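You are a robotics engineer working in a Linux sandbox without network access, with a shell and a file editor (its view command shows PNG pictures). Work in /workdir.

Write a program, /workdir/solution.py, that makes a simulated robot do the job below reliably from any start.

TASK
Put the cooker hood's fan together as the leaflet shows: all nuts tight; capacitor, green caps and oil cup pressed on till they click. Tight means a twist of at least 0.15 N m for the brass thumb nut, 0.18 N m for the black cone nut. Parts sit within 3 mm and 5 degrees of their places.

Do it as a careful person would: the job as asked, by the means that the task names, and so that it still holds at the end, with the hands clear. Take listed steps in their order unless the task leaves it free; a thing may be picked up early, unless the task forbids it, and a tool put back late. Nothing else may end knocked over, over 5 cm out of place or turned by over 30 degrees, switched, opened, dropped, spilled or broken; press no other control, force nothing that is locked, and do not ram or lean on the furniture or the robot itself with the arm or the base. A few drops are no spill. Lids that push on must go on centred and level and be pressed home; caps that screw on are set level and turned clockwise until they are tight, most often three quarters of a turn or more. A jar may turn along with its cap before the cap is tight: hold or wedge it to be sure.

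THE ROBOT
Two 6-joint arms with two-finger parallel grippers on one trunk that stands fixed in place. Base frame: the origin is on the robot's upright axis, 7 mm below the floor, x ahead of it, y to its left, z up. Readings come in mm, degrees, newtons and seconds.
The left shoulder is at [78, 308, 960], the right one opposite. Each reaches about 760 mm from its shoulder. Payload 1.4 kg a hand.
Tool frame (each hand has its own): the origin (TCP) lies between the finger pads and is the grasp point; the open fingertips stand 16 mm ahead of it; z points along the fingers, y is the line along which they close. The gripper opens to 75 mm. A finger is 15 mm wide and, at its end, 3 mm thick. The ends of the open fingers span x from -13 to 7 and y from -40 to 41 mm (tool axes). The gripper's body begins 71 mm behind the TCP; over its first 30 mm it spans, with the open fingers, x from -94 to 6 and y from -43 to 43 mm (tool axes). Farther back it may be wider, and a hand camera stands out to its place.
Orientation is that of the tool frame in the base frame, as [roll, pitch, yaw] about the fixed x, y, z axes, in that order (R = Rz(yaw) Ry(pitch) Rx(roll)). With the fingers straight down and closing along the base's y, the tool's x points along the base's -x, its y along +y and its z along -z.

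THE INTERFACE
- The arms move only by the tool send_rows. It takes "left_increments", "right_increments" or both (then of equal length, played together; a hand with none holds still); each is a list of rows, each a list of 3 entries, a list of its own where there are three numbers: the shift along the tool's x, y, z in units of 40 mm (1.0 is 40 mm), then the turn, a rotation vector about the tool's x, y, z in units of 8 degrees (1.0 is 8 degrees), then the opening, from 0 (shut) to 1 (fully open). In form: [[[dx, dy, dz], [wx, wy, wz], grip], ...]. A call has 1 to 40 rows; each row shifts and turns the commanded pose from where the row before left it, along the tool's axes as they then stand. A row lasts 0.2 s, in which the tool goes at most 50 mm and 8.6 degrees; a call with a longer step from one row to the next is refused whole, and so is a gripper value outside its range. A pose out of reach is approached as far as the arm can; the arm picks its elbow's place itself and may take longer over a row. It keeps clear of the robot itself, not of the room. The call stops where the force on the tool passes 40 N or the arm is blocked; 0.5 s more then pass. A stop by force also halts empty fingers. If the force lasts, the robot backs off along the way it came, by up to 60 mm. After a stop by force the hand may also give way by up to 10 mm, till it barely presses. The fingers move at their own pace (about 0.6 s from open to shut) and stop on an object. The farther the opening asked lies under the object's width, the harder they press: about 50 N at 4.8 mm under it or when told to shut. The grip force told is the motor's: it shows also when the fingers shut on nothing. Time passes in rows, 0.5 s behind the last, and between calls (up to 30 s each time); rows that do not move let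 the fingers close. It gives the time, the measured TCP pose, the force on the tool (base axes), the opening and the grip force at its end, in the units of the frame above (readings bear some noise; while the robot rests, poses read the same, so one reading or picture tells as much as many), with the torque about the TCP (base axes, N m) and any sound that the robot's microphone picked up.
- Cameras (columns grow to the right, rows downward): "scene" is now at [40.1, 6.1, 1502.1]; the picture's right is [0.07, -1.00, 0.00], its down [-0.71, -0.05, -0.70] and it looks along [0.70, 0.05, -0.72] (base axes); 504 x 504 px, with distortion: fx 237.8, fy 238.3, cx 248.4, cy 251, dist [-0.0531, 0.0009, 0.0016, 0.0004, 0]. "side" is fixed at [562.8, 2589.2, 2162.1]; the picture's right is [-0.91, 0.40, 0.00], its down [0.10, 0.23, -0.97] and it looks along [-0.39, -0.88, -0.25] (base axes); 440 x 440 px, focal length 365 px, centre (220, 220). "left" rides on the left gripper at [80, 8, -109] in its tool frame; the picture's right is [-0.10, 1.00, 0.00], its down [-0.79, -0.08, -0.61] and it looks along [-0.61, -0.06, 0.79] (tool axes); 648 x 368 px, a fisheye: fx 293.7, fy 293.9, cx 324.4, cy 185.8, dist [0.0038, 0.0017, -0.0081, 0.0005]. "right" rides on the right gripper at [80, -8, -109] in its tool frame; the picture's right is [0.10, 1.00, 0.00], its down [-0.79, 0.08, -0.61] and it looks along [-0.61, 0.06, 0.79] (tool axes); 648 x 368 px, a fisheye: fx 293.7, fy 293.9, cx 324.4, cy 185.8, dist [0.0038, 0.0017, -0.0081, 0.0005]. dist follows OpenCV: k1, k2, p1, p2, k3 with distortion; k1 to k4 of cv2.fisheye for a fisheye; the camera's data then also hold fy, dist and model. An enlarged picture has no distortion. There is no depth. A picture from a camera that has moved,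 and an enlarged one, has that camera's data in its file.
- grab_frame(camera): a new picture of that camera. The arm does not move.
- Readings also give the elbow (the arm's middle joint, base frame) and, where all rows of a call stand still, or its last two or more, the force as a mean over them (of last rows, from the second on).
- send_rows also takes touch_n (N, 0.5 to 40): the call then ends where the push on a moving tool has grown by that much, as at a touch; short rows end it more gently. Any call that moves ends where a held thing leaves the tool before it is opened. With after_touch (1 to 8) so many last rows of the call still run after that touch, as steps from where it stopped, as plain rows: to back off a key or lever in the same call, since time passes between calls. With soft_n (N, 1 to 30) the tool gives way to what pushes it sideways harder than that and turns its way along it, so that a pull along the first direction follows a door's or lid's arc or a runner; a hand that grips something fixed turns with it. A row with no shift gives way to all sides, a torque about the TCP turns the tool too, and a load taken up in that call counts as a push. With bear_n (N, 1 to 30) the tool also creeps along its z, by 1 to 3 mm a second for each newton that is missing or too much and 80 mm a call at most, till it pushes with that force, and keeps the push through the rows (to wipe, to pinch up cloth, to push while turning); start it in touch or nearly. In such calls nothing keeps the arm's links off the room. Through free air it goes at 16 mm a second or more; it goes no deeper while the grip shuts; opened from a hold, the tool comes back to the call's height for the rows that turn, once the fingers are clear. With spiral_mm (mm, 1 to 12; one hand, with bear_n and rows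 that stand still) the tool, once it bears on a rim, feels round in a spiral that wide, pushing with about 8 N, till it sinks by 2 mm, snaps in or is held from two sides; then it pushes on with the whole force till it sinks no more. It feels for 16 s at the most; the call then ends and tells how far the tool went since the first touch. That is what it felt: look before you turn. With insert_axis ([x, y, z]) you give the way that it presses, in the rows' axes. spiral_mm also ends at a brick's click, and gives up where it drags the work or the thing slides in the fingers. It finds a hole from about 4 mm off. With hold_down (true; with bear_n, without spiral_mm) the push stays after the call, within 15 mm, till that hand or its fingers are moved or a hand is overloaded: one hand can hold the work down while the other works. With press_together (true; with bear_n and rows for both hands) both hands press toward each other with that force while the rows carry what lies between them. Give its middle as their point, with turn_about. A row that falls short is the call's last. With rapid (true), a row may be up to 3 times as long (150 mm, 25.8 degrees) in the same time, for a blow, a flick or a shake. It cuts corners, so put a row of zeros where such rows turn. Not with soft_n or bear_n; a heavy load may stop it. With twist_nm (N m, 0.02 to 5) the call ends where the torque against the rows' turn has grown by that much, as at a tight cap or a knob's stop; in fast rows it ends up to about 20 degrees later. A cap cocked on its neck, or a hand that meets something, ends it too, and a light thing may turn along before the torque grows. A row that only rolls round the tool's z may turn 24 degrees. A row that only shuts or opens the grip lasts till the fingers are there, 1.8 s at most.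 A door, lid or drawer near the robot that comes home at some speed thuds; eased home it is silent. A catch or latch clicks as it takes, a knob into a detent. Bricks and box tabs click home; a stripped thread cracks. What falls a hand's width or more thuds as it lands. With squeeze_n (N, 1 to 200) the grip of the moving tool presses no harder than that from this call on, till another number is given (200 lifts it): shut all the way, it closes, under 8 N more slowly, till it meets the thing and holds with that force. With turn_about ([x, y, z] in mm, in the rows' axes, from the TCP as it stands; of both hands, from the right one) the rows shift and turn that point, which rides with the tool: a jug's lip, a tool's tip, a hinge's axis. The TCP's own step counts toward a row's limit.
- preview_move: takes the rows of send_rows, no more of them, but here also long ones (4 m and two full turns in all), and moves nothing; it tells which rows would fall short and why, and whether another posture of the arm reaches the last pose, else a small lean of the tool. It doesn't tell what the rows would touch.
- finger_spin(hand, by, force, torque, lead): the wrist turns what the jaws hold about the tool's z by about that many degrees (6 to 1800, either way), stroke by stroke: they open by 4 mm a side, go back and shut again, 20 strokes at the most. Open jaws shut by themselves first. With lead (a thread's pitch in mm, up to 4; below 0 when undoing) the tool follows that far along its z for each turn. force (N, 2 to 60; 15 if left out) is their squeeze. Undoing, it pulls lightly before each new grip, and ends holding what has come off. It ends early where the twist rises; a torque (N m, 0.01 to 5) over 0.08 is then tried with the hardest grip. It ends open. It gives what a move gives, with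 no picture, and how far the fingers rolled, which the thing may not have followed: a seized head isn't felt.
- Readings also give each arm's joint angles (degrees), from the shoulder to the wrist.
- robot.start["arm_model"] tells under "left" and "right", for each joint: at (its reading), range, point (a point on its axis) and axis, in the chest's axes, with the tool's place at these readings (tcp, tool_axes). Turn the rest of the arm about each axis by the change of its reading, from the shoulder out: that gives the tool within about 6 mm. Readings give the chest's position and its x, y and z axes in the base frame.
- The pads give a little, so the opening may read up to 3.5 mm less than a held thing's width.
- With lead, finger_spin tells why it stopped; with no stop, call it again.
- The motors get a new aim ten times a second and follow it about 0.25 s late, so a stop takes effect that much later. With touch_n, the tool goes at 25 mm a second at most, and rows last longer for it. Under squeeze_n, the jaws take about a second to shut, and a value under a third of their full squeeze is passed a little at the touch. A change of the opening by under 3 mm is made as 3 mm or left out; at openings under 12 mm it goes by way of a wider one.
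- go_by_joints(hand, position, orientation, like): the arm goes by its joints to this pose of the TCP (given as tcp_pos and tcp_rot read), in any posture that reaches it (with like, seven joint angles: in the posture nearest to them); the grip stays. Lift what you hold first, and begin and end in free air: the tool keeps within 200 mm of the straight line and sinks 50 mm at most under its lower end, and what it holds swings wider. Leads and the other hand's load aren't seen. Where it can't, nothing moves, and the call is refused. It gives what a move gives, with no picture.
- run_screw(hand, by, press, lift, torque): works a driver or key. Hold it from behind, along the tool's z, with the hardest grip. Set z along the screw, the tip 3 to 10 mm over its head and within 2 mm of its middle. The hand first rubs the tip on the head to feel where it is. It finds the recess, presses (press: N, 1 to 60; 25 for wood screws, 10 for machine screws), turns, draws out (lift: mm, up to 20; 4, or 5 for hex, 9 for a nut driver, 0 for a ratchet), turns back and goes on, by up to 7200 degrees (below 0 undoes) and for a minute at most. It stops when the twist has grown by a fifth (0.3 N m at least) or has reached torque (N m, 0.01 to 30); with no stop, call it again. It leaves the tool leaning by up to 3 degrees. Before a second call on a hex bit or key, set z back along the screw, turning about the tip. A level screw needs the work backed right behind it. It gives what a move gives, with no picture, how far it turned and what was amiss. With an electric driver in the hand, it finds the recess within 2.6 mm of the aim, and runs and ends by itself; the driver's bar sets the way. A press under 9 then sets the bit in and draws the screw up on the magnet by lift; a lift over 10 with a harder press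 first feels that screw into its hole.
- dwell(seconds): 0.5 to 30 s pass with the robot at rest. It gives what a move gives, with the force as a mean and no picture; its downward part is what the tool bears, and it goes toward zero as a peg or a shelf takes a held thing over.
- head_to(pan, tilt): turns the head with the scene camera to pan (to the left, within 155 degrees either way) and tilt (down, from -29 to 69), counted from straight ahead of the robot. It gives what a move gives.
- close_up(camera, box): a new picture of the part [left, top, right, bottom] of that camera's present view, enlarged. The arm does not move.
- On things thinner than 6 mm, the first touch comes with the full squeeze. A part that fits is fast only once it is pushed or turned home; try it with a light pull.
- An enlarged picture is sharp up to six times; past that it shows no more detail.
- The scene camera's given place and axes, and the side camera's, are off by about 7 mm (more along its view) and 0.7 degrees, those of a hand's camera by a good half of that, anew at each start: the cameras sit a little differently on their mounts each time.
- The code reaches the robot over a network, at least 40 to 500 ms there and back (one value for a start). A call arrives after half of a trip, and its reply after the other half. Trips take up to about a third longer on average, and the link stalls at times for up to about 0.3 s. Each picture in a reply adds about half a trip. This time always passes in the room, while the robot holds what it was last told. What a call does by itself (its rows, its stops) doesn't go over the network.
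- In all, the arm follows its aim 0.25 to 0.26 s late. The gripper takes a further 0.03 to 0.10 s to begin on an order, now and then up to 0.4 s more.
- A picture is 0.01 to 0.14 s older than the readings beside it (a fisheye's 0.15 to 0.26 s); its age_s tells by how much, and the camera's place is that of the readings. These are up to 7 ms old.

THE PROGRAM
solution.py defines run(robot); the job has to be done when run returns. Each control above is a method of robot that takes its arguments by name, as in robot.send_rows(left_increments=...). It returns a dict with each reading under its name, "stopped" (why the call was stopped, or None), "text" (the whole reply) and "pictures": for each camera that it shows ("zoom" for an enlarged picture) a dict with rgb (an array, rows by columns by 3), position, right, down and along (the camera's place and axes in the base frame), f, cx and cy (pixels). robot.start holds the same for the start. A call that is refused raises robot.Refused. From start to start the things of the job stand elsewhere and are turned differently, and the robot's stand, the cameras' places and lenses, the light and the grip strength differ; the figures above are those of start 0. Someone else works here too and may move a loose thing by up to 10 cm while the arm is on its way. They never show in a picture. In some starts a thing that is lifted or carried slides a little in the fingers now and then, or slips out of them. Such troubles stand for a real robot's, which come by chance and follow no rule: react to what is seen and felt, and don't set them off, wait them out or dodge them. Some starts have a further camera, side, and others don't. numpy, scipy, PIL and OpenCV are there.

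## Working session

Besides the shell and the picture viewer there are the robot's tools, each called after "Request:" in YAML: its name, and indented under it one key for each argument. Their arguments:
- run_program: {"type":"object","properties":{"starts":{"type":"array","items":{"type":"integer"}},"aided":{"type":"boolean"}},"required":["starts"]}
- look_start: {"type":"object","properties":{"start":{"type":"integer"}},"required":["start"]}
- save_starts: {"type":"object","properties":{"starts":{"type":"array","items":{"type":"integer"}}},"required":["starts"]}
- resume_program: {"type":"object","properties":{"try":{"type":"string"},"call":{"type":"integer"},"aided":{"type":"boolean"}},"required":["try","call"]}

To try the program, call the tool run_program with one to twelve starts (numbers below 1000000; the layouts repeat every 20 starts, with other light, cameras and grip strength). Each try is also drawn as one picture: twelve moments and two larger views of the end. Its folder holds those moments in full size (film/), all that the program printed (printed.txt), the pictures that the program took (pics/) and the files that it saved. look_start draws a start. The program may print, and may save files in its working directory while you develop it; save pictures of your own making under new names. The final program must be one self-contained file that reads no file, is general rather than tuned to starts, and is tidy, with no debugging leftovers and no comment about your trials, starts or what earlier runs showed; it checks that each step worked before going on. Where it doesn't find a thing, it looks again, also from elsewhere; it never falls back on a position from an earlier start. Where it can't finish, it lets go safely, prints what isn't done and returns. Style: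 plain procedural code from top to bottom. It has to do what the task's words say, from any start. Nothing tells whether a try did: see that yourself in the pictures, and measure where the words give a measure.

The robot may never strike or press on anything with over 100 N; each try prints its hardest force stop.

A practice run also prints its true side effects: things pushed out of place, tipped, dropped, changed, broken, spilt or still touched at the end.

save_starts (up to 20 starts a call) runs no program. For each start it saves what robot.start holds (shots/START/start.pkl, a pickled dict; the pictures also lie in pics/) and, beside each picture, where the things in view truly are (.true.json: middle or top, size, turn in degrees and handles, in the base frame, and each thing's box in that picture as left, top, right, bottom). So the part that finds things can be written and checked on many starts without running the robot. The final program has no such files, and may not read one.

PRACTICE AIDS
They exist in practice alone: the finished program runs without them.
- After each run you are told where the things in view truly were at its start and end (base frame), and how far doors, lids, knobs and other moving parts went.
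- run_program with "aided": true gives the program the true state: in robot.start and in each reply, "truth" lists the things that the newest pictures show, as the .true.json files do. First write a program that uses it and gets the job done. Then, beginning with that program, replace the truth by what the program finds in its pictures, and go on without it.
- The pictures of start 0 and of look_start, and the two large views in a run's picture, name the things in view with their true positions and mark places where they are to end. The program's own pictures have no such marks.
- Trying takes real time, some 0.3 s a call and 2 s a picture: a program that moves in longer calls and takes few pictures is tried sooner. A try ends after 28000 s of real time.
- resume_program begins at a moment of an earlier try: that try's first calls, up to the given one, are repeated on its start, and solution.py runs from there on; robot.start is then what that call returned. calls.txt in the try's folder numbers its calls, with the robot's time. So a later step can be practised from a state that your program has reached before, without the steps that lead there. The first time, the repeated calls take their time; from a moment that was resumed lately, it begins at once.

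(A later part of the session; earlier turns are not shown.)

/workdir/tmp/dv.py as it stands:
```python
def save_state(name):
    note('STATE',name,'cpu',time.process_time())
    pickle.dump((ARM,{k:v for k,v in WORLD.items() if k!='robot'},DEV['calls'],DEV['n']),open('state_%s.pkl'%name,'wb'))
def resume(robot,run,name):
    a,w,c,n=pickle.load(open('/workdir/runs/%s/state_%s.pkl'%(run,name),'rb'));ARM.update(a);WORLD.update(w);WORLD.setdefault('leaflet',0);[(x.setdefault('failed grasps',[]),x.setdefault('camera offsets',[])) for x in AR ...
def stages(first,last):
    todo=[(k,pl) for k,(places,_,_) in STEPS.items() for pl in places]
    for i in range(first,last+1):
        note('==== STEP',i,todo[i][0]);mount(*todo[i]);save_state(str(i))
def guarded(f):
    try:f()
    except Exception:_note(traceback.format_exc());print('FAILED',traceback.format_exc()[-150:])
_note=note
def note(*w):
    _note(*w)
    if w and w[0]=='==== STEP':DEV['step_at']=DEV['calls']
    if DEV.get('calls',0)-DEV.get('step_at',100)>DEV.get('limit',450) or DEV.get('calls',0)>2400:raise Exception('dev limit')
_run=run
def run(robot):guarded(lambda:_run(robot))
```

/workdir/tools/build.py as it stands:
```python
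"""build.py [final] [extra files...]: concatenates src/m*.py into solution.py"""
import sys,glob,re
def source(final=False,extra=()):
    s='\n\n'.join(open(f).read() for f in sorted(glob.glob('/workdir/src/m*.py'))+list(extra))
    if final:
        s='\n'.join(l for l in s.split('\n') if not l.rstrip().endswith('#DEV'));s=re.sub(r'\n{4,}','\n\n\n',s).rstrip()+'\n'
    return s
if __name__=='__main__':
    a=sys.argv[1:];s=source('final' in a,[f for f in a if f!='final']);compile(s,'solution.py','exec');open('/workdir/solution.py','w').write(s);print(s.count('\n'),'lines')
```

Request:
run_program:
  starts: [189,208,210,213,214,217,218,200,203,204,207,219]

```text
start 189: the program ran to its end; ended at 2006 s after 1039 calls; force stops 0; side effects: none; picture: runs/052_start189/film.png
truly, at the start (base frame, mm): fan back plate middle [541.0, 111.0, 805.0], turned -90.0 degrees; fan motor middle [466.0, -127.0, 787.0], turned 175.0 degrees; rubber mount middle [481.0, 274.0, 756.0], turned 2.0 degrees; rubber mount middle [627.0, 320.0, 756.0], turned 33.0 degrees; rubber mount middle [369.0, 365.0, 756.0], turned -85.0 degrees; white shaft spacer middle [395.0, -361.0, 746.0], turned 28.0 degrees; fan impeller middle [639.0, -119.0, 771.0], turned -86.0 degrees; fan housing middle [517.0, 486.0, 811.0], turned -97.0 degrees; grease guard middle [661.0, -324.0, 771.0], turned -145.0 degrees; brass thumb nut middle [364.0, 419.0, 759.0], turned -85.0 degrees; brass thumb nut middle [359.0, 471.0, 759.0], turned -85.0 degrees; brass thumb nut middle [348.0, 589.0, 749.0], turned -74.0 degrees; black cone nut middle [385.0, -254.0, 755.0], turned -118.0 degrees; green push cap middle [539.0, 317.0, 759.0], turned -95.0 degrees; green push cap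 middle [320.0, 385.0, 749.0], turned -125.0 degrees; green push cap middle [338.0, 239.0, 749.0], turned 159.0 degrees
truly, at the end (base frame, mm): fan back plate middle [448.0, 79.0, 805.0], turned -84.0 degrees; fan motor middle [441.0, 64.0, 801.0], turned 156.0 degrees; rubber mount middle [423.0, 23.0, 758.0], turned -138.0 degrees; rubber mount middle [509.0, 85.0, 758.0], turned -137.0 degrees; white shaft spacer middle [447.0, 79.0, 804.0], turned 92.0 degrees; fan impeller middle [447.0, 79.0, 831.0], turned -77.0 degrees; fan housing middle [446.0, 79.0, 813.0], turned -84.0 degrees; grease guard middle [447.0, 79.0, 887.0], turned -93.0 degrees; brass thumb nut middle [423.0, 23.0, 777.0], turned 179.0 degrees; brass thumb nut middle [412.0, 129.0, 777.0], turned 94.0 degrees; brass thumb nut middle [510.0, 85.0, 777.0], turned -149.0 degrees; black cone nut middle [448.0, 79.0, 843.0], turned -114.0 degrees; green push cap middle [349.0, 69.0, 870.0], turned -121.0 degrees; green push cap middle [492.0, -11.0, 870.0], turned 141.0 degrees; green push cap middle [473.0, 176.0, 870.0], turned 104.0 degrees; brown oil cup middle [447.0, 79.0, 908.0], turned 165.0 degrees
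The fan is put together.

start 208: the program ran to its end; ended at 2035 s after 971 calls; force stops 0; side effects: none; picture: runs/052_start208/film.png
truly, at the start (base frame, mm): fan back plate middle [521.0, 174.0, 799.0], turned 179.0 degrees; fan motor middle [419.0, -76.0, 780.0], turned -92.0 degrees; rubber mount middle [364.0, 300.0, 740.0], turned -126.0 degrees; rubber mount middle [630.0, 329.0, 750.0], turned -10.0 degrees; rubber mount middle [405.0, 453.0, 750.0], turned -91.0 degrees; white shaft spacer middle [494.0, -171.0, 750.0], turned 177.0 degrees; fan impeller middle [581.0, -54.0, 765.0], turned 15.0 degrees; fan housing middle [577.0, 561.0, 805.0], turned 75.0 degrees; grease guard middle [492.0, -326.0, 763.0], turned 82.0 degrees; brass thumb nut middle [406.0, 507.0, 753.0], turned -91.0 degrees; brass thumb nut middle [407.0, 559.0, 753.0], turned -91.0 degrees; brass thumb nut middle [393.0, 641.0, 753.0], turned 137.0 degrees; black cone nut middle [434.0, -187.0, 759.0], turned -92.0 degrees; green push cap middle [484.0, 355.0, 753.0], turned -91.0 degrees; green push cap middle [366.0, 584.0, 743.0], turned 47.0 degrees; green push cap middle [676.0, 329.0, 753.0], turned -121.0 degrees
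truly, at the end (base frame, mm): fan back plate middle [439.0, 143.0, 799.0], turned 174.0 degrees; fan motor middle [452.0, 150.0, 794.0], turned -66.0 degrees; rubber mount middle [432.0, 82.0, 752.0], turned -176.0 degrees; rubber mount middle [495.0, 168.0, 752.0], turned -111.0 degrees; white shaft spacer middle [437.0, 144.0, 798.0], turned -145.0 degrees; fan impeller middle [438.0, 143.0, 825.0], turned 33.0 degrees; fan housing middle [577.0, 561.0, 805.0], turned 75.0 degrees; grease guard middle [492.0, -326.0, 763.0], turned 82.0 degrees; brass thumb nut middle [495.0, 169.0, 771.0], turned -70.0 degrees; brass thumb nut middle [388.0, 179.0, 771.0], turned 112.0 degrees; brass thumb nut middle [432.0, 81.0, 771.0], turned -9.0 degrees; black cone nut middle [448.0, 169.0, 820.0], turned -40.0 degrees; green push cap middle [484.0, 355.0, 753.0], turned -91.0 degrees; green push cap middle [366.0, 584.0, 743.0], turned 47.0 degrees; brown oil cup middle [359.0, -328.0, 754.0], turned 42.0 degrees; black capacitor middle [358.0, 237.0, 763.0], turned -5.0 degrees
Stopped, as the cone nut was not found. Not done: cone nut, housing, green cap, green cap, green cap, grease guard, oil cup.

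start 210: the program ran to its end; ended at 2428 s after 1233 calls; force stops 0; side effects: hf housing is still touched; picture: runs/052_start210/film.png
truly, at the start (base frame, mm): fan back plate middle [537.0, -28.0, 797.0], turned -100.0 degrees; fan motor middle [352.0, -245.0, 778.0], turned 23.0 degrees; rubber mount middle [362.0, 135.0, 738.0], turned -99.0 degrees; rubber mount middle [366.0, 193.0, 742.0], turned 65.0 degrees; rubber mount middle [530.0, 327.0, 748.0], turned -158.0 degrees; white shaft spacer middle [301.0, -373.0, 738.0], turned 27.0 degrees; fan impeller middle [585.0, -270.0, 763.0], turned -171.0 degrees; fan housing middle [689.0, 355.0, 803.0], turned -175.0 degrees; grease guard middle [576.0, -464.0, 763.0], turned -131.0 degrees; brass thumb nut middle [479.0, 266.0, 751.0], turned 158.0 degrees; brass thumb nut middle [430.0, 456.0, 751.0], turned -138.0 degrees; brass thumb nut middle [526.0, 368.0, 751.0], turned 86.0 degrees; black cone nut middle [359.0, -369.0, 757.0], turned -56.0 degrees; green push cap middle [616.0, 182.0, 751.0], turned -125.0 degrees; green push cap middle [447.0, 221.0, 751.0], turned 50.0 degrees; green push cap middle [519.0, 242.0, 751.0], turned -13.0 degrees
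truly, at the end (base frame, mm): fan back plate middle [491.0, 16.0, 797.0], turned -98.0 degrees; fan motor middle [484.0, 30.0, 792.0], turned 22.0 degrees; rubber mount middle [551.0, 7.0, 750.0], turned -124.0 degrees; rubber mount middle [467.0, 74.0, 750.0], turned -1.0 degrees; rubber mount middle [452.0, -32.0, 750.0], turned 31.0 degrees; white shaft spacer middle [490.0, 15.0, 796.0], turned 146.0 degrees; fan impeller middle [490.0, 15.0, 823.0], turned -164.0 degrees; fan housing middle [491.0, 16.0, 823.0], turned -93.0 degrees; grease guard middle [576.0, -464.0, 763.0], turned -131.0 degrees; brass thumb nut middle [552.0, 7.0, 769.0], turned 164.0 degrees; brass thumb nut middle [453.0, -33.0, 769.0], turned -58.0 degrees; black cone nut middle [490.0, 16.0, 835.0], turned -12.0 degrees; green push cap middle [616.0, 182.0, 751.0], turned -125.0 degrees; green push cap middle [447.0, 221.0, 751.0], turned 50.0 degrees; green push cap middle [519.0, 242.0, 751.0], turned -13.0 degrees; brown oil cup middle [427.0, -472.0, 756.0], turned -134.0 degrees
Stopped, as there is no room to set the housing down. Not done: housing, green cap, green cap, green cap, grease guard, oil cup.

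start 213: the program ran to its end; ended at 2498 s after 1289 calls; force stops 0; side effects: none; picture: runs/052_start213/film.png
truly, at the start (base frame, mm): fan back plate middle [554.0, -69.0, 796.0], turned -97.0 degrees; fan motor middle [347.0, -257.0, 777.0], turned 58.0 degrees; rubber mount middle [361.0, 113.0, 737.0], turned -29.0 degrees; rubber mount middle [501.0, 77.0, 740.0], turned 172.0 degrees; rubber mount middle [420.0, 224.0, 747.0], turned -97.0 degrees; white shaft spacer middle [529.0, -458.0, 747.0], turned 73.0 degrees; fan impeller middle [556.0, -303.0, 762.0], turned 160.0 degrees; fan housing middle [618.0, 368.0, 802.0], turned -44.0 degrees; grease guard middle [622.0, -527.0, 759.0], turned 84.0 degrees; brass thumb nut middle [427.0, 278.0, 750.0], turned -97.0 degrees; brass thumb nut middle [417.0, 346.0, 750.0], turned 83.0 degrees; brass thumb nut middle [428.0, 398.0, 750.0], turned -64.0 degrees; black cone nut middle [526.0, -516.0, 756.0], turned 174.0 degrees; green push cap middle [522.0, 143.0, 750.0], turned -169.0 degrees; green push cap middle [594.0, 152.0, 750.0], turned 127.0 degrees; green push cap middle [569.0, 70.0, 739.0], turned 170.0 degrees
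truly, at the end (base frame, mm): fan back plate middle [444.0, -42.0, 796.0], turned -96.0 degrees; fan motor middle [434.0, -55.0, 791.0], turned 143.0 degrees; rubber mount middle [505.0, -48.0, 749.0], turned -35.0 degrees; rubber mount middle [407.0, -92.0, 749.0], turned 29.0 degrees; rubber mount middle [419.0, 15.0, 749.0], turned -107.0 degrees; white shaft spacer middle [443.0, -43.0, 795.0], turned 116.0 degrees; fan impeller middle [443.0, -43.0, 822.0], turned -168.0 degrees; fan housing middle [442.0, -41.0, 804.0], turned -97.0 degrees; grease guard middle [443.0, -42.0, 878.0], turned 130.0 degrees; brass thumb nut middle [407.0, -92.0, 768.0], turned -158.0 degrees; brass thumb nut middle [506.0, -49.0, 768.0], turned 35.0 degrees; brass thumb nut middle [419.0, 15.0, 768.0], turned -144.0 degrees; black cone nut middle [444.0, -42.0, 834.0], turned -150.0 degrees; green push cap middle [467.0, -139.0, 860.0], turned 166.0 degrees; green push cap middle [489.0, 48.0, 860.0], turned 135.0 degrees; green push cap middle [345.0, -30.0, 860.0], turned -69.0 degrees
The fan is put together.

start 214: the program ran to its end; ended at 2689 s after 1319 calls; force stops 0; side effects: none; picture: runs/052_start214/film.png
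truly, at the start (base frame, mm): fan back plate middle [447.0, 201.0, 796.0], turned -82.0 degrees; fan motor middle [409.0, -7.0, 777.0], turned -84.0 degrees; rubber mount middle [407.0, 401.0, 747.0], turned 37.0 degrees; rubber mount middle [601.0, 394.0, 747.0], turned -27.0 degrees; rubber mount middle [367.0, 482.0, 747.0], turned -116.0 degrees; white shaft spacer middle [335.0, -115.0, 737.0], turned 165.0 degrees; fan impeller middle [589.0, -17.0, 762.0], turned -85.0 degrees; fan housing middle [590.0, 589.0, 802.0], turned 88.0 degrees; grease guard middle [609.0, -186.0, 762.0], turned -85.0 degrees; brass thumb nut middle [306.0, 557.0, 750.0], turned 61.0 degrees; brass thumb nut middle [295.0, 687.0, 740.0], turned -17.0 degrees; brass thumb nut middle [399.0, 679.0, 740.0], turned 11.0 degrees; black cone nut middle [516.0, -139.0, 756.0], turned -23.0 degrees; green push cap middle [296.0, 357.0, 740.0], turned 1.0 degrees; green push cap middle [490.0, 433.0, 750.0], turned 13.0 degrees; green push cap middle [461.0, 350.0, 750.0], turned -177.0 degrees
truly, at the end (base frame, mm): fan back plate middle [415.0, 186.0, 796.0], turned -91.0 degrees; fan motor middle [431.0, 186.0, 791.0], turned -91.0 degrees; rubber mount middle [384.0, 241.0, 749.0], turned -9.0 degrees; rubber mount middle [384.0, 134.0, 749.0], turned -40.0 degrees; rubber mount middle [477.0, 185.0, 749.0], turned -162.0 degrees; white shaft spacer middle [415.0, 186.0, 795.0], turned 146.0 degrees; fan impeller middle [416.0, 186.0, 822.0], turned -55.0 degrees; fan housing middle [413.0, 187.0, 804.0], turned -91.0 degrees; grease guard middle [415.0, 187.0, 878.0], turned -10.0 degrees; brass thumb nut middle [477.0, 186.0, 768.0], turned -22.0 degrees; brass thumb nut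 middle [385.0, 240.0, 768.0], turned -134.0 degrees; brass thumb nut middle [384.0, 133.0, 768.0], turned -69.0 degrees; black cone nut middle [416.0, 186.0, 834.0], turned -18.0 degrees; green push cap middle [449.0, 92.0, 860.0], turned -104.0 degrees; green push cap middle [315.0, 187.0, 860.0], turned -30.0 degrees; green push cap middle [451.0, 280.0, 860.0], turned 162.0 degrees
The fan is put together.

start 217: the program ran to its end; ended at 2637 s after 1315 calls; force stops 1, the hardest at 40 N; side effects: none; picture: runs/052_start217/film.png
truly, at the start (base frame, mm): fan back plate middle [567.0, -41.0, 806.0], turned -99.0 degrees; fan motor middle [422.0, -271.0, 788.0], turned -95.0 degrees; rubber mount middle [524.0, 168.0, 757.0], turned 116.0 degrees; rubber mount middle [362.0, 275.0, 747.0], turned 147.0 degrees; rubber mount middle [406.0, 455.0, 747.0], turned -132.0 degrees; white shaft spacer middle [487.0, -376.0, 757.0], turned -165.0 degrees; fan impeller middle [597.0, -275.0, 772.0], turned -95.0 degrees; fan housing middle [572.0, 301.0, 812.0], turned -93.0 degrees; grease guard middle [634.0, -476.0, 772.0], turned 118.0 degrees; brass thumb nut middle [406.0, 295.0, 760.0], turned -93.0 degrees; brass thumb nut middle [417.0, 245.0, 760.0], turned -167.0 degrees; brass thumb nut middle [496.0, 458.0, 750.0], turned 72.0 degrees; black cone nut middle [391.0, -400.0, 766.0], turned -88.0 degrees; green push cap middle [443.0, 118.0, 760.0], turned 88.0 degrees; green push cap middle [370.0, 341.0, 750.0], turned -8.0 degrees; brown oil cup middle [340.0, -513.0, 761.0], turned -152.0 degrees
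truly, at the end (base frame, mm): fan back plate middle [455.0, -15.0, 806.0], turned -93.0 degrees; fan motor middle [471.0, -16.0, 802.0], turned -93.0 degrees; rubber mount middle [422.0, -67.0, 759.0], turned 50.0 degrees; rubber mount middle [517.0, -18.0, 759.0], turned 116.0 degrees; rubber mount middle [426.0, 40.0, 759.0], turned -177.0 degrees; white shaft spacer middle [455.0, -16.0, 805.0], turned -126.0 degrees; fan impeller middle [455.0, -15.0, 832.0], turned -69.0 degrees; fan housing middle [454.0, -15.0, 814.0], turned -93.0 degrees; grease guard middle [455.0, -14.0, 888.0], turned 157.0 degrees; brass thumb nut middle [517.0, -18.0, 778.0], turned -176.0 degrees; brass thumb nut middle [427.0, 40.0, 778.0], turned 169.0 degrees; brass thumb nut middle [422.0, -67.0, 778.0], turned -5.0 degrees; black cone nut middle [455.0, -15.0, 844.0], turned -69.0 degrees; green push cap middle [494.0, 77.0, 870.0], turned 130.0 degrees; green push cap middle [485.0, -110.0, 870.0], turned -63.0 degrees; green push cap middle [356.0, -10.0, 870.0], turned 142.0 degrees
The fan is put together.

start 218: the program ran to its end; ended at 2856 s after 1390 calls; force stops 0; side effects: none; picture: runs/052_start218/film.png
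truly, at the start (base frame, mm): fan back plate middle [510.0, 226.0, 801.0], turned -82.0 degrees; fan motor middle [380.0, -36.0, 783.0], turned -86.0 degrees; rubber mount middle [352.0, 427.0, 752.0], turned -146.0 degrees; rubber mount middle [293.0, 261.0, 742.0], turned -124.0 degrees; rubber mount middle [323.0, 690.0, 742.0], turned 107.0 degrees; white shaft spacer middle [452.0, -213.0, 752.0], turned 45.0 degrees; fan impeller middle [596.0, 3.0, 767.0], turned -83.0 degrees; fan housing middle [575.0, 614.0, 807.0], turned 74.0 degrees; grease guard middle [669.0, -227.0, 765.0], turned -9.0 degrees; brass thumb nut middle [309.0, 497.0, 755.0], turned 33.0 degrees; brass thumb nut middle [307.0, 579.0, 755.0], turned -83.0 degrees; brass thumb nut middle [286.0, 663.0, 755.0], turned -36.0 degrees; black cone nut middle [361.0, -250.0, 751.0], turned -145.0 degrees; green push cap middle [595.0, 411.0, 755.0], turned -75.0 degrees; green push cap middle [332.0, 365.0, 755.0], turned 3.0 degrees; green push cap middle [367.0, 376.0, 755.0], turned -61.0 degrees
truly, at the end (base frame, mm): fan back plate middle [420.0, 183.0, 801.0], turned -84.0 degrees; fan motor middle [435.0, 184.0, 797.0], turned -84.0 degrees; rubber mount middle [383.0, 232.0, 754.0], turned 159.0 degrees; rubber mount middle [394.0, 126.0, 754.0], turned 172.0 degrees; rubber mount middle [481.0, 190.0, 754.0], turned 27.0 degrees; white shaft spacer middle [419.0, 182.0, 800.0], turned 86.0 degrees; fan impeller middle [419.0, 182.0, 827.0], turned -60.0 degrees; fan housing middle [418.0, 182.0, 809.0], turned -84.0 degrees; grease guard middle [418.0, 183.0, 883.0], turned 35.0 degrees; brass thumb nut middle [394.0, 126.0, 773.0], turned -26.0 degrees; brass thumb nut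 middle [383.0, 233.0, 773.0], turned -164.0 degrees; brass thumb nut middle [481.0, 189.0, 773.0], turned -121.0 degrees; black cone nut middle [419.0, 182.0, 839.0], turned -91.0 degrees; green push cap middle [320.0, 172.0, 866.0], turned -106.0 degrees; green push cap middle [464.0, 93.0, 866.0], turned -55.0 degrees; green push cap middle [444.0, 280.0, 866.0], turned -83.0 degrees
The fan is put together.

start 200: the program ran to its end; ended at 2427 s after 1305 calls; force stops 0; side effects: none; picture: runs/052_start200/film.png
truly, at the start (base frame, mm): fan back plate middle [544.0, 72.0, 807.0], turned -88.0 degrees; fan motor middle [473.0, -179.0, 788.0], turned -84.0 degrees; rubber mount middle [342.0, 222.0, 748.0], turned -1.0 degrees; rubber mount middle [308.0, 516.0, 748.0], turned 102.0 degrees; rubber mount middle [396.0, 344.0, 758.0], turned 98.0 degrees; white shaft spacer middle [420.0, -320.0, 758.0], turned -28.0 degrees; fan impeller middle [618.0, -148.0, 773.0], turned 107.0 degrees; fan housing middle [526.0, 424.0, 813.0], turned -84.0 degrees; grease guard middle [686.0, -360.0, 773.0], turned -135.0 degrees; brass thumb nut middle [357.0, 481.0, 761.0], turned -172.0 degrees; brass thumb nut middle [444.0, 562.0, 751.0], turned -107.0 degrees; brass thumb nut middle [380.0, 442.0, 761.0], turned 92.0 degrees; black cone nut middle [416.0, -430.0, 761.0], turned -109.0 degrees; green push cap middle [408.0, 195.0, 749.0], turned 5.0 degrees; green push cap middle [638.0, 298.0, 761.0], turned -145.0 degrees; green push cap middle [320.0, 377.0, 751.0], turned 121.0 degrees
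truly, at the end (base frame, mm): fan back plate middle [446.0, 44.0, 807.0], turned -86.0 degrees; fan motor middle [461.0, 44.0, 802.0], turned -86.0 degrees; rubber mount middle [411.0, 95.0, 760.0], turned -28.0 degrees; rubber mount middle [507.0, 47.0, 760.0], turned 85.0 degrees; rubber mount middle [418.0, -12.0, 760.0], turned 42.0 degrees; white shaft spacer middle [446.0, 43.0, 806.0], turned 24.0 degrees; fan impeller middle [445.0, 42.0, 833.0], turned 103.0 degrees; fan housing middle [444.0, 43.0, 815.0], turned -86.0 degrees; grease guard middle [446.0, 44.0, 889.0], turned -98.0 degrees; brass thumb nut middle [508.0, 48.0, 779.0], turned 119.0 degrees; brass thumb nut middle [419.0, -12.0, 779.0], turned 129.0 degrees; brass thumb nut middle [412.0, 95.0, 779.0], turned -88.0 degrees; black cone nut middle [446.0, 43.0, 845.0], turned -22.0 degrees; green push cap middle [474.0, 139.0, 871.0], turned -109.0 degrees; green push cap middle [346.0, 37.0, 871.0], turned -173.0 degrees; green push cap middle [486.0, -48.0, 871.0], turned 31.0 degrees
The fan is put together.

start 203: the program ran to its end; ended at 2570 s after 1156 calls; force stops 0; side effects: none; picture: runs/052_start203/film.png
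truly, at the start (base frame, mm): fan back plate middle [517.0, -14.0, 814.0], turned -86.0 degrees; fan motor middle [366.0, -259.0, 796.0], turned 54.0 degrees; rubber mount middle [314.0, 132.0, 759.0], turned -85.0 degrees; rubber mount middle [494.0, 131.0, 765.0], turned 179.0 degrees; rubber mount middle [433.0, 465.0, 755.0], turned 95.0 degrees; white shaft spacer middle [578.0, -346.0, 765.0], turned 101.0 degrees; fan impeller middle [585.0, -257.0, 780.0], turned -90.0 degrees; fan housing middle [513.0, 323.0, 820.0], turned -88.0 degrees; grease guard middle [682.0, -461.0, 777.0], turned 36.0 degrees; brass thumb nut middle [343.0, 275.0, 768.0], turned -24.0 degrees; brass thumb nut middle [387.0, 481.0, 758.0], turned 109.0 degrees; brass thumb nut middle [324.0, 345.0, 768.0], turned -129.0 degrees; black cone nut middle [411.0, -518.0, 769.0], turned -64.0 degrees; green push cap middle [359.0, 174.0, 768.0], turned 123.0 degrees; green push cap middle [605.0, 175.0, 768.0], turned -16.0 degrees; green push cap middle [340.0, 223.0, 768.0], turned -105.0 degrees
truly, at the end (base frame, mm): fan back plate middle [417.0, 2.0, 814.0], turned -85.0 degrees; fan motor middle [410.0, -13.0, 810.0], turned 155.0 degrees; rubber mount middle [478.0, 7.0, 767.0], turned 72.0 degrees; rubber mount middle [381.0, 53.0, 767.0], turned -21.0 degrees; white shaft spacer middle [416.0, 0.0, 813.0], turned 73.0 degrees; fan impeller middle [416.0, 1.0, 840.0], turned -52.0 degrees; fan housing middle [415.0, 1.0, 822.0], turned -85.0 degrees; grease guard middle [417.0, 1.0, 896.0], turned 86.0 degrees; brass thumb nut middle [382.0, 52.0, 786.0], turned -63.0 degrees; brass thumb nut middle [391.0, -55.0, 786.0], turned -69.0 degrees; brass thumb nut middle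 [479.0, 7.0, 786.0], turned 167.0 degrees; black cone nut middle [417.0, 1.0, 852.0], turned 41.0 degrees; green push cap middle [443.0, 98.0, 879.0], turned 110.0 degrees; green push cap middle [318.0, -7.0, 879.0], turned -61.0 degrees; green push cap middle [460.0, -89.0, 879.0], turned -127.0 degrees; brown oil cup middle [417.0, 1.0, 917.0], turned 157.0 degrees
The fan is put together.

start 204: the program ran to its end; ended at 2974 s after 1274 calls; force stops 0; side effects: none; picture: runs/052_start204/film.png
truly, at the start (base frame, mm): fan back plate middle [502.0, 215.0, 803.0], turned -79.0 degrees; fan motor middle [458.0, -35.0, 784.0], turned -78.0 degrees; rubber mount middle [292.0, 313.0, 744.0], turned -115.0 degrees; rubber mount middle [279.0, 372.0, 744.0], turned 106.0 degrees; rubber mount middle [306.0, 464.0, 754.0], turned -78.0 degrees; white shaft spacer middle [415.0, -289.0, 744.0], turned -166.0 degrees; fan impeller middle [626.0, 11.0, 769.0], turned -78.0 degrees; fan housing middle [454.0, 565.0, 809.0], turned -78.0 degrees; grease guard middle [704.0, -121.0, 769.0], turned 97.0 degrees; brass thumb nut middle [295.0, 517.0, 757.0], turned -78.0 degrees; brass thumb nut middle [284.0, 568.0, 757.0], turned -78.0 degrees; brass thumb nut middle [274.0, 619.0, 757.0], turned -78.0 degrees; black cone nut middle [427.0, -154.0, 763.0], turned 32.0 degrees; green push cap middle [365.0, 369.0, 757.0], turned 93.0 degrees; green push cap middle [479.0, 338.0, 747.0], turned -5.0 degrees; green push cap middle [452.0, 433.0, 757.0], turned 52.0 degrees
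truly, at the end (base frame, mm): fan back plate middle [413.0, 175.0, 803.0], turned -83.0 degrees; fan motor middle [427.0, 178.0, 798.0], turned -83.0 degrees; rubber mount middle [376.0, 225.0, 756.0], turned 163.0 degrees; rubber mount middle [475.0, 183.0, 756.0], turned 129.0 degrees; rubber mount middle [388.0, 119.0, 756.0], turned -130.0 degrees; white shaft spacer middle [412.0, 175.0, 801.0], turned -105.0 degrees; fan impeller middle [411.0, 175.0, 828.0], turned -89.0 degrees; fan housing middle [410.0, 175.0, 811.0], turned -83.0 degrees; grease guard middle [413.0, 176.0, 885.0], turned 160.0 degrees; brass thumb nut middle [375.0, 225.0, 775.0], turned 113.0 degrees; brass thumb nut middle [388.0, 118.0, 775.0], turned 8.0 degrees; brass thumb nut middle [474.0, 183.0, 774.0], turned -167.0 degrees; black cone nut middle [412.0, 176.0, 840.0], turned 24.0 degrees; green push cap middle [458.0, 86.0, 867.0], turned 24.0 degrees; green push cap middle [435.0, 273.0, 867.0], turned 72.0 degrees; green push cap middle [313.0, 163.0, 867.0], turned 4.0 degrees
The fan is put together.

start 207: the program ran to its end; ended at 2539 s after 1236 calls; force stops 0; side effects: none; picture: runs/052_start207/film.png
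truly, at the start (base frame, mm): fan back plate middle [581.0, -62.0, 809.0], turned -99.0 degrees; fan motor middle [464.0, -303.0, 790.0], turned -45.0 degrees; rubber mount middle [417.0, 285.0, 753.0], turned 85.0 degrees; rubber mount middle [423.0, 113.0, 760.0], turned 141.0 degrees; rubber mount middle [475.0, 286.0, 760.0], turned 176.0 degrees; white shaft spacer middle [360.0, -454.0, 754.0], turned -75.0 degrees; fan impeller middle [629.0, -284.0, 775.0], turned -94.0 degrees; fan housing middle [621.0, 288.0, 815.0], turned -94.0 degrees; grease guard middle [619.0, -484.0, 775.0], turned 102.0 degrees; brass thumb nut middle [462.0, 437.0, 754.0], turned -92.0 degrees; brass thumb nut middle [474.0, 350.0, 763.0], turned 131.0 degrees; brass thumb nut middle [531.0, 453.0, 753.0], turned -22.0 degrees; black cone nut middle [502.0, -536.0, 764.0], turned -41.0 degrees; green push cap middle [453.0, 199.0, 763.0], turned -71.0 degrees; green push cap middle [408.0, 183.0, 753.0], turned 53.0 degrees; green push cap middle [673.0, 107.0, 763.0], turned 95.0 degrees
truly, at the end (base frame, mm): fan back plate middle [484.0, -39.0, 809.0], turned -95.0 degrees; fan motor middle [477.0, -24.0, 804.0], turned 25.0 degrees; rubber mount middle [457.0, 18.0, 762.0], turned -57.0 degrees; rubber mount middle [545.0, -44.0, 762.0], turned 106.0 degrees; rubber mount middle [448.0, -90.0, 762.0], turned 78.0 degrees; white shaft spacer middle [484.0, -39.0, 808.0], turned 63.0 degrees; fan impeller middle [484.0, -39.0, 835.0], turned -81.0 degrees; fan housing middle [482.0, -38.0, 817.0], turned -95.0 degrees; grease guard middle [483.0, -39.0, 891.0], turned 157.0 degrees; brass thumb nut middle [546.0, -44.0, 781.0], turned 145.0 degrees; brass thumb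 nut middle [457.0, 17.0, 781.0], turned 24.0 degrees; brass thumb nut middle [448.0, -90.0, 781.0], turned -114.0 degrees; black cone nut middle [484.0, -39.0, 847.0], turned 4.0 degrees; green push cap middle [525.0, 52.0, 873.0], turned -61.0 degrees; green push cap middle [510.0, -135.0, 873.0], turned 47.0 degrees; green push cap middle [384.0, -31.0, 873.0], turned 72.0 degrees
The fan is put together.

start 219: the program ran to its end; ended at 1081 s after 626 calls; force stops 0; side effects: hf plate is still touched; picture: runs/052_start219/film.png
truly, at the start (base frame, mm): fan back plate middle [535.0, 235.0, 808.0], turned -83.0 degrees; fan motor middle [393.0, -27.0, 789.0], turned 17.0 degrees; rubber mount middle [378.0, 400.0, 759.0], turned -87.0 degrees; rubber mount middle [538.0, 383.0, 759.0], turned -26.0 degrees; rubber mount middle [337.0, 486.0, 759.0], turned 85.0 degrees; white shaft spacer middle [351.0, -198.0, 751.0], turned -86.0 degrees; fan impeller middle [572.0, -3.0, 774.0], turned -117.0 degrees; fan housing middle [495.0, 618.0, 814.0], turned -106.0 degrees; grease guard middle [659.0, -233.0, 772.0], turned 150.0 degrees; brass thumb nut middle [312.0, 537.0, 762.0], turned -84.0 degrees; brass thumb nut middle [306.0, 616.0, 762.0], turned 116.0 degrees; brass thumb nut middle [296.0, 693.0, 752.0], turned -96.0 degrees; black cone nut middle [468.0, -287.0, 756.0], turned -168.0 degrees; green push cap middle [608.0, 435.0, 762.0], turned 167.0 degrees; green push cap middle [283.0, 372.0, 752.0], turned -54.0 degrees; green push cap middle [554.0, 441.0, 762.0], turned -61.0 degrees
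truly, at the end (base frame, mm): fan back plate middle [405.0, 174.0, 808.0], turned -89.0 degrees; fan motor middle [393.0, -28.0, 789.0], turned 17.0 degrees; rubber mount middle [378.0, 400.0, 759.0], turned -87.0 degrees; rubber mount middle [538.0, 383.0, 759.0], turned -26.0 degrees; rubber mount middle [337.0, 486.0, 759.0], turned 85.0 degrees; white shaft spacer middle [351.0, -198.0, 751.0], turned -86.0 degrees; fan impeller middle [572.0, -4.0, 774.0], turned -117.0 degrees; fan housing middle [495.0, 618.0, 814.0], turned -106.0 degrees; grease guard middle [659.0, -235.0, 772.0], turned 150.0 degrees; brass thumb nut middle [312.0, 537.0, 762.0], turned -84.0 degrees; brass thumb nut middle [306.0, 616.0, 762.0], turned 116.0 degrees; brass thumb nut middle [296.0, 693.0, 752.0], turned -96.0 degrees; black cone nut middle [468.0, -287.0, 756.0], turned -168.0 degrees; green push cap middle [608.0, 435.0, 762.0], turned 167.0 degrees; green push cap middle [283.0, 372.0, 752.0], turned -54.0 degrees; green push cap middle [554.0, 441.0, 762.0], turned -61.0 degrees
FAILED ')
                                                                                                 ^^^^^^^^^^^^^^^^^^^^^^^^^^^^
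Exception: dev limit
```

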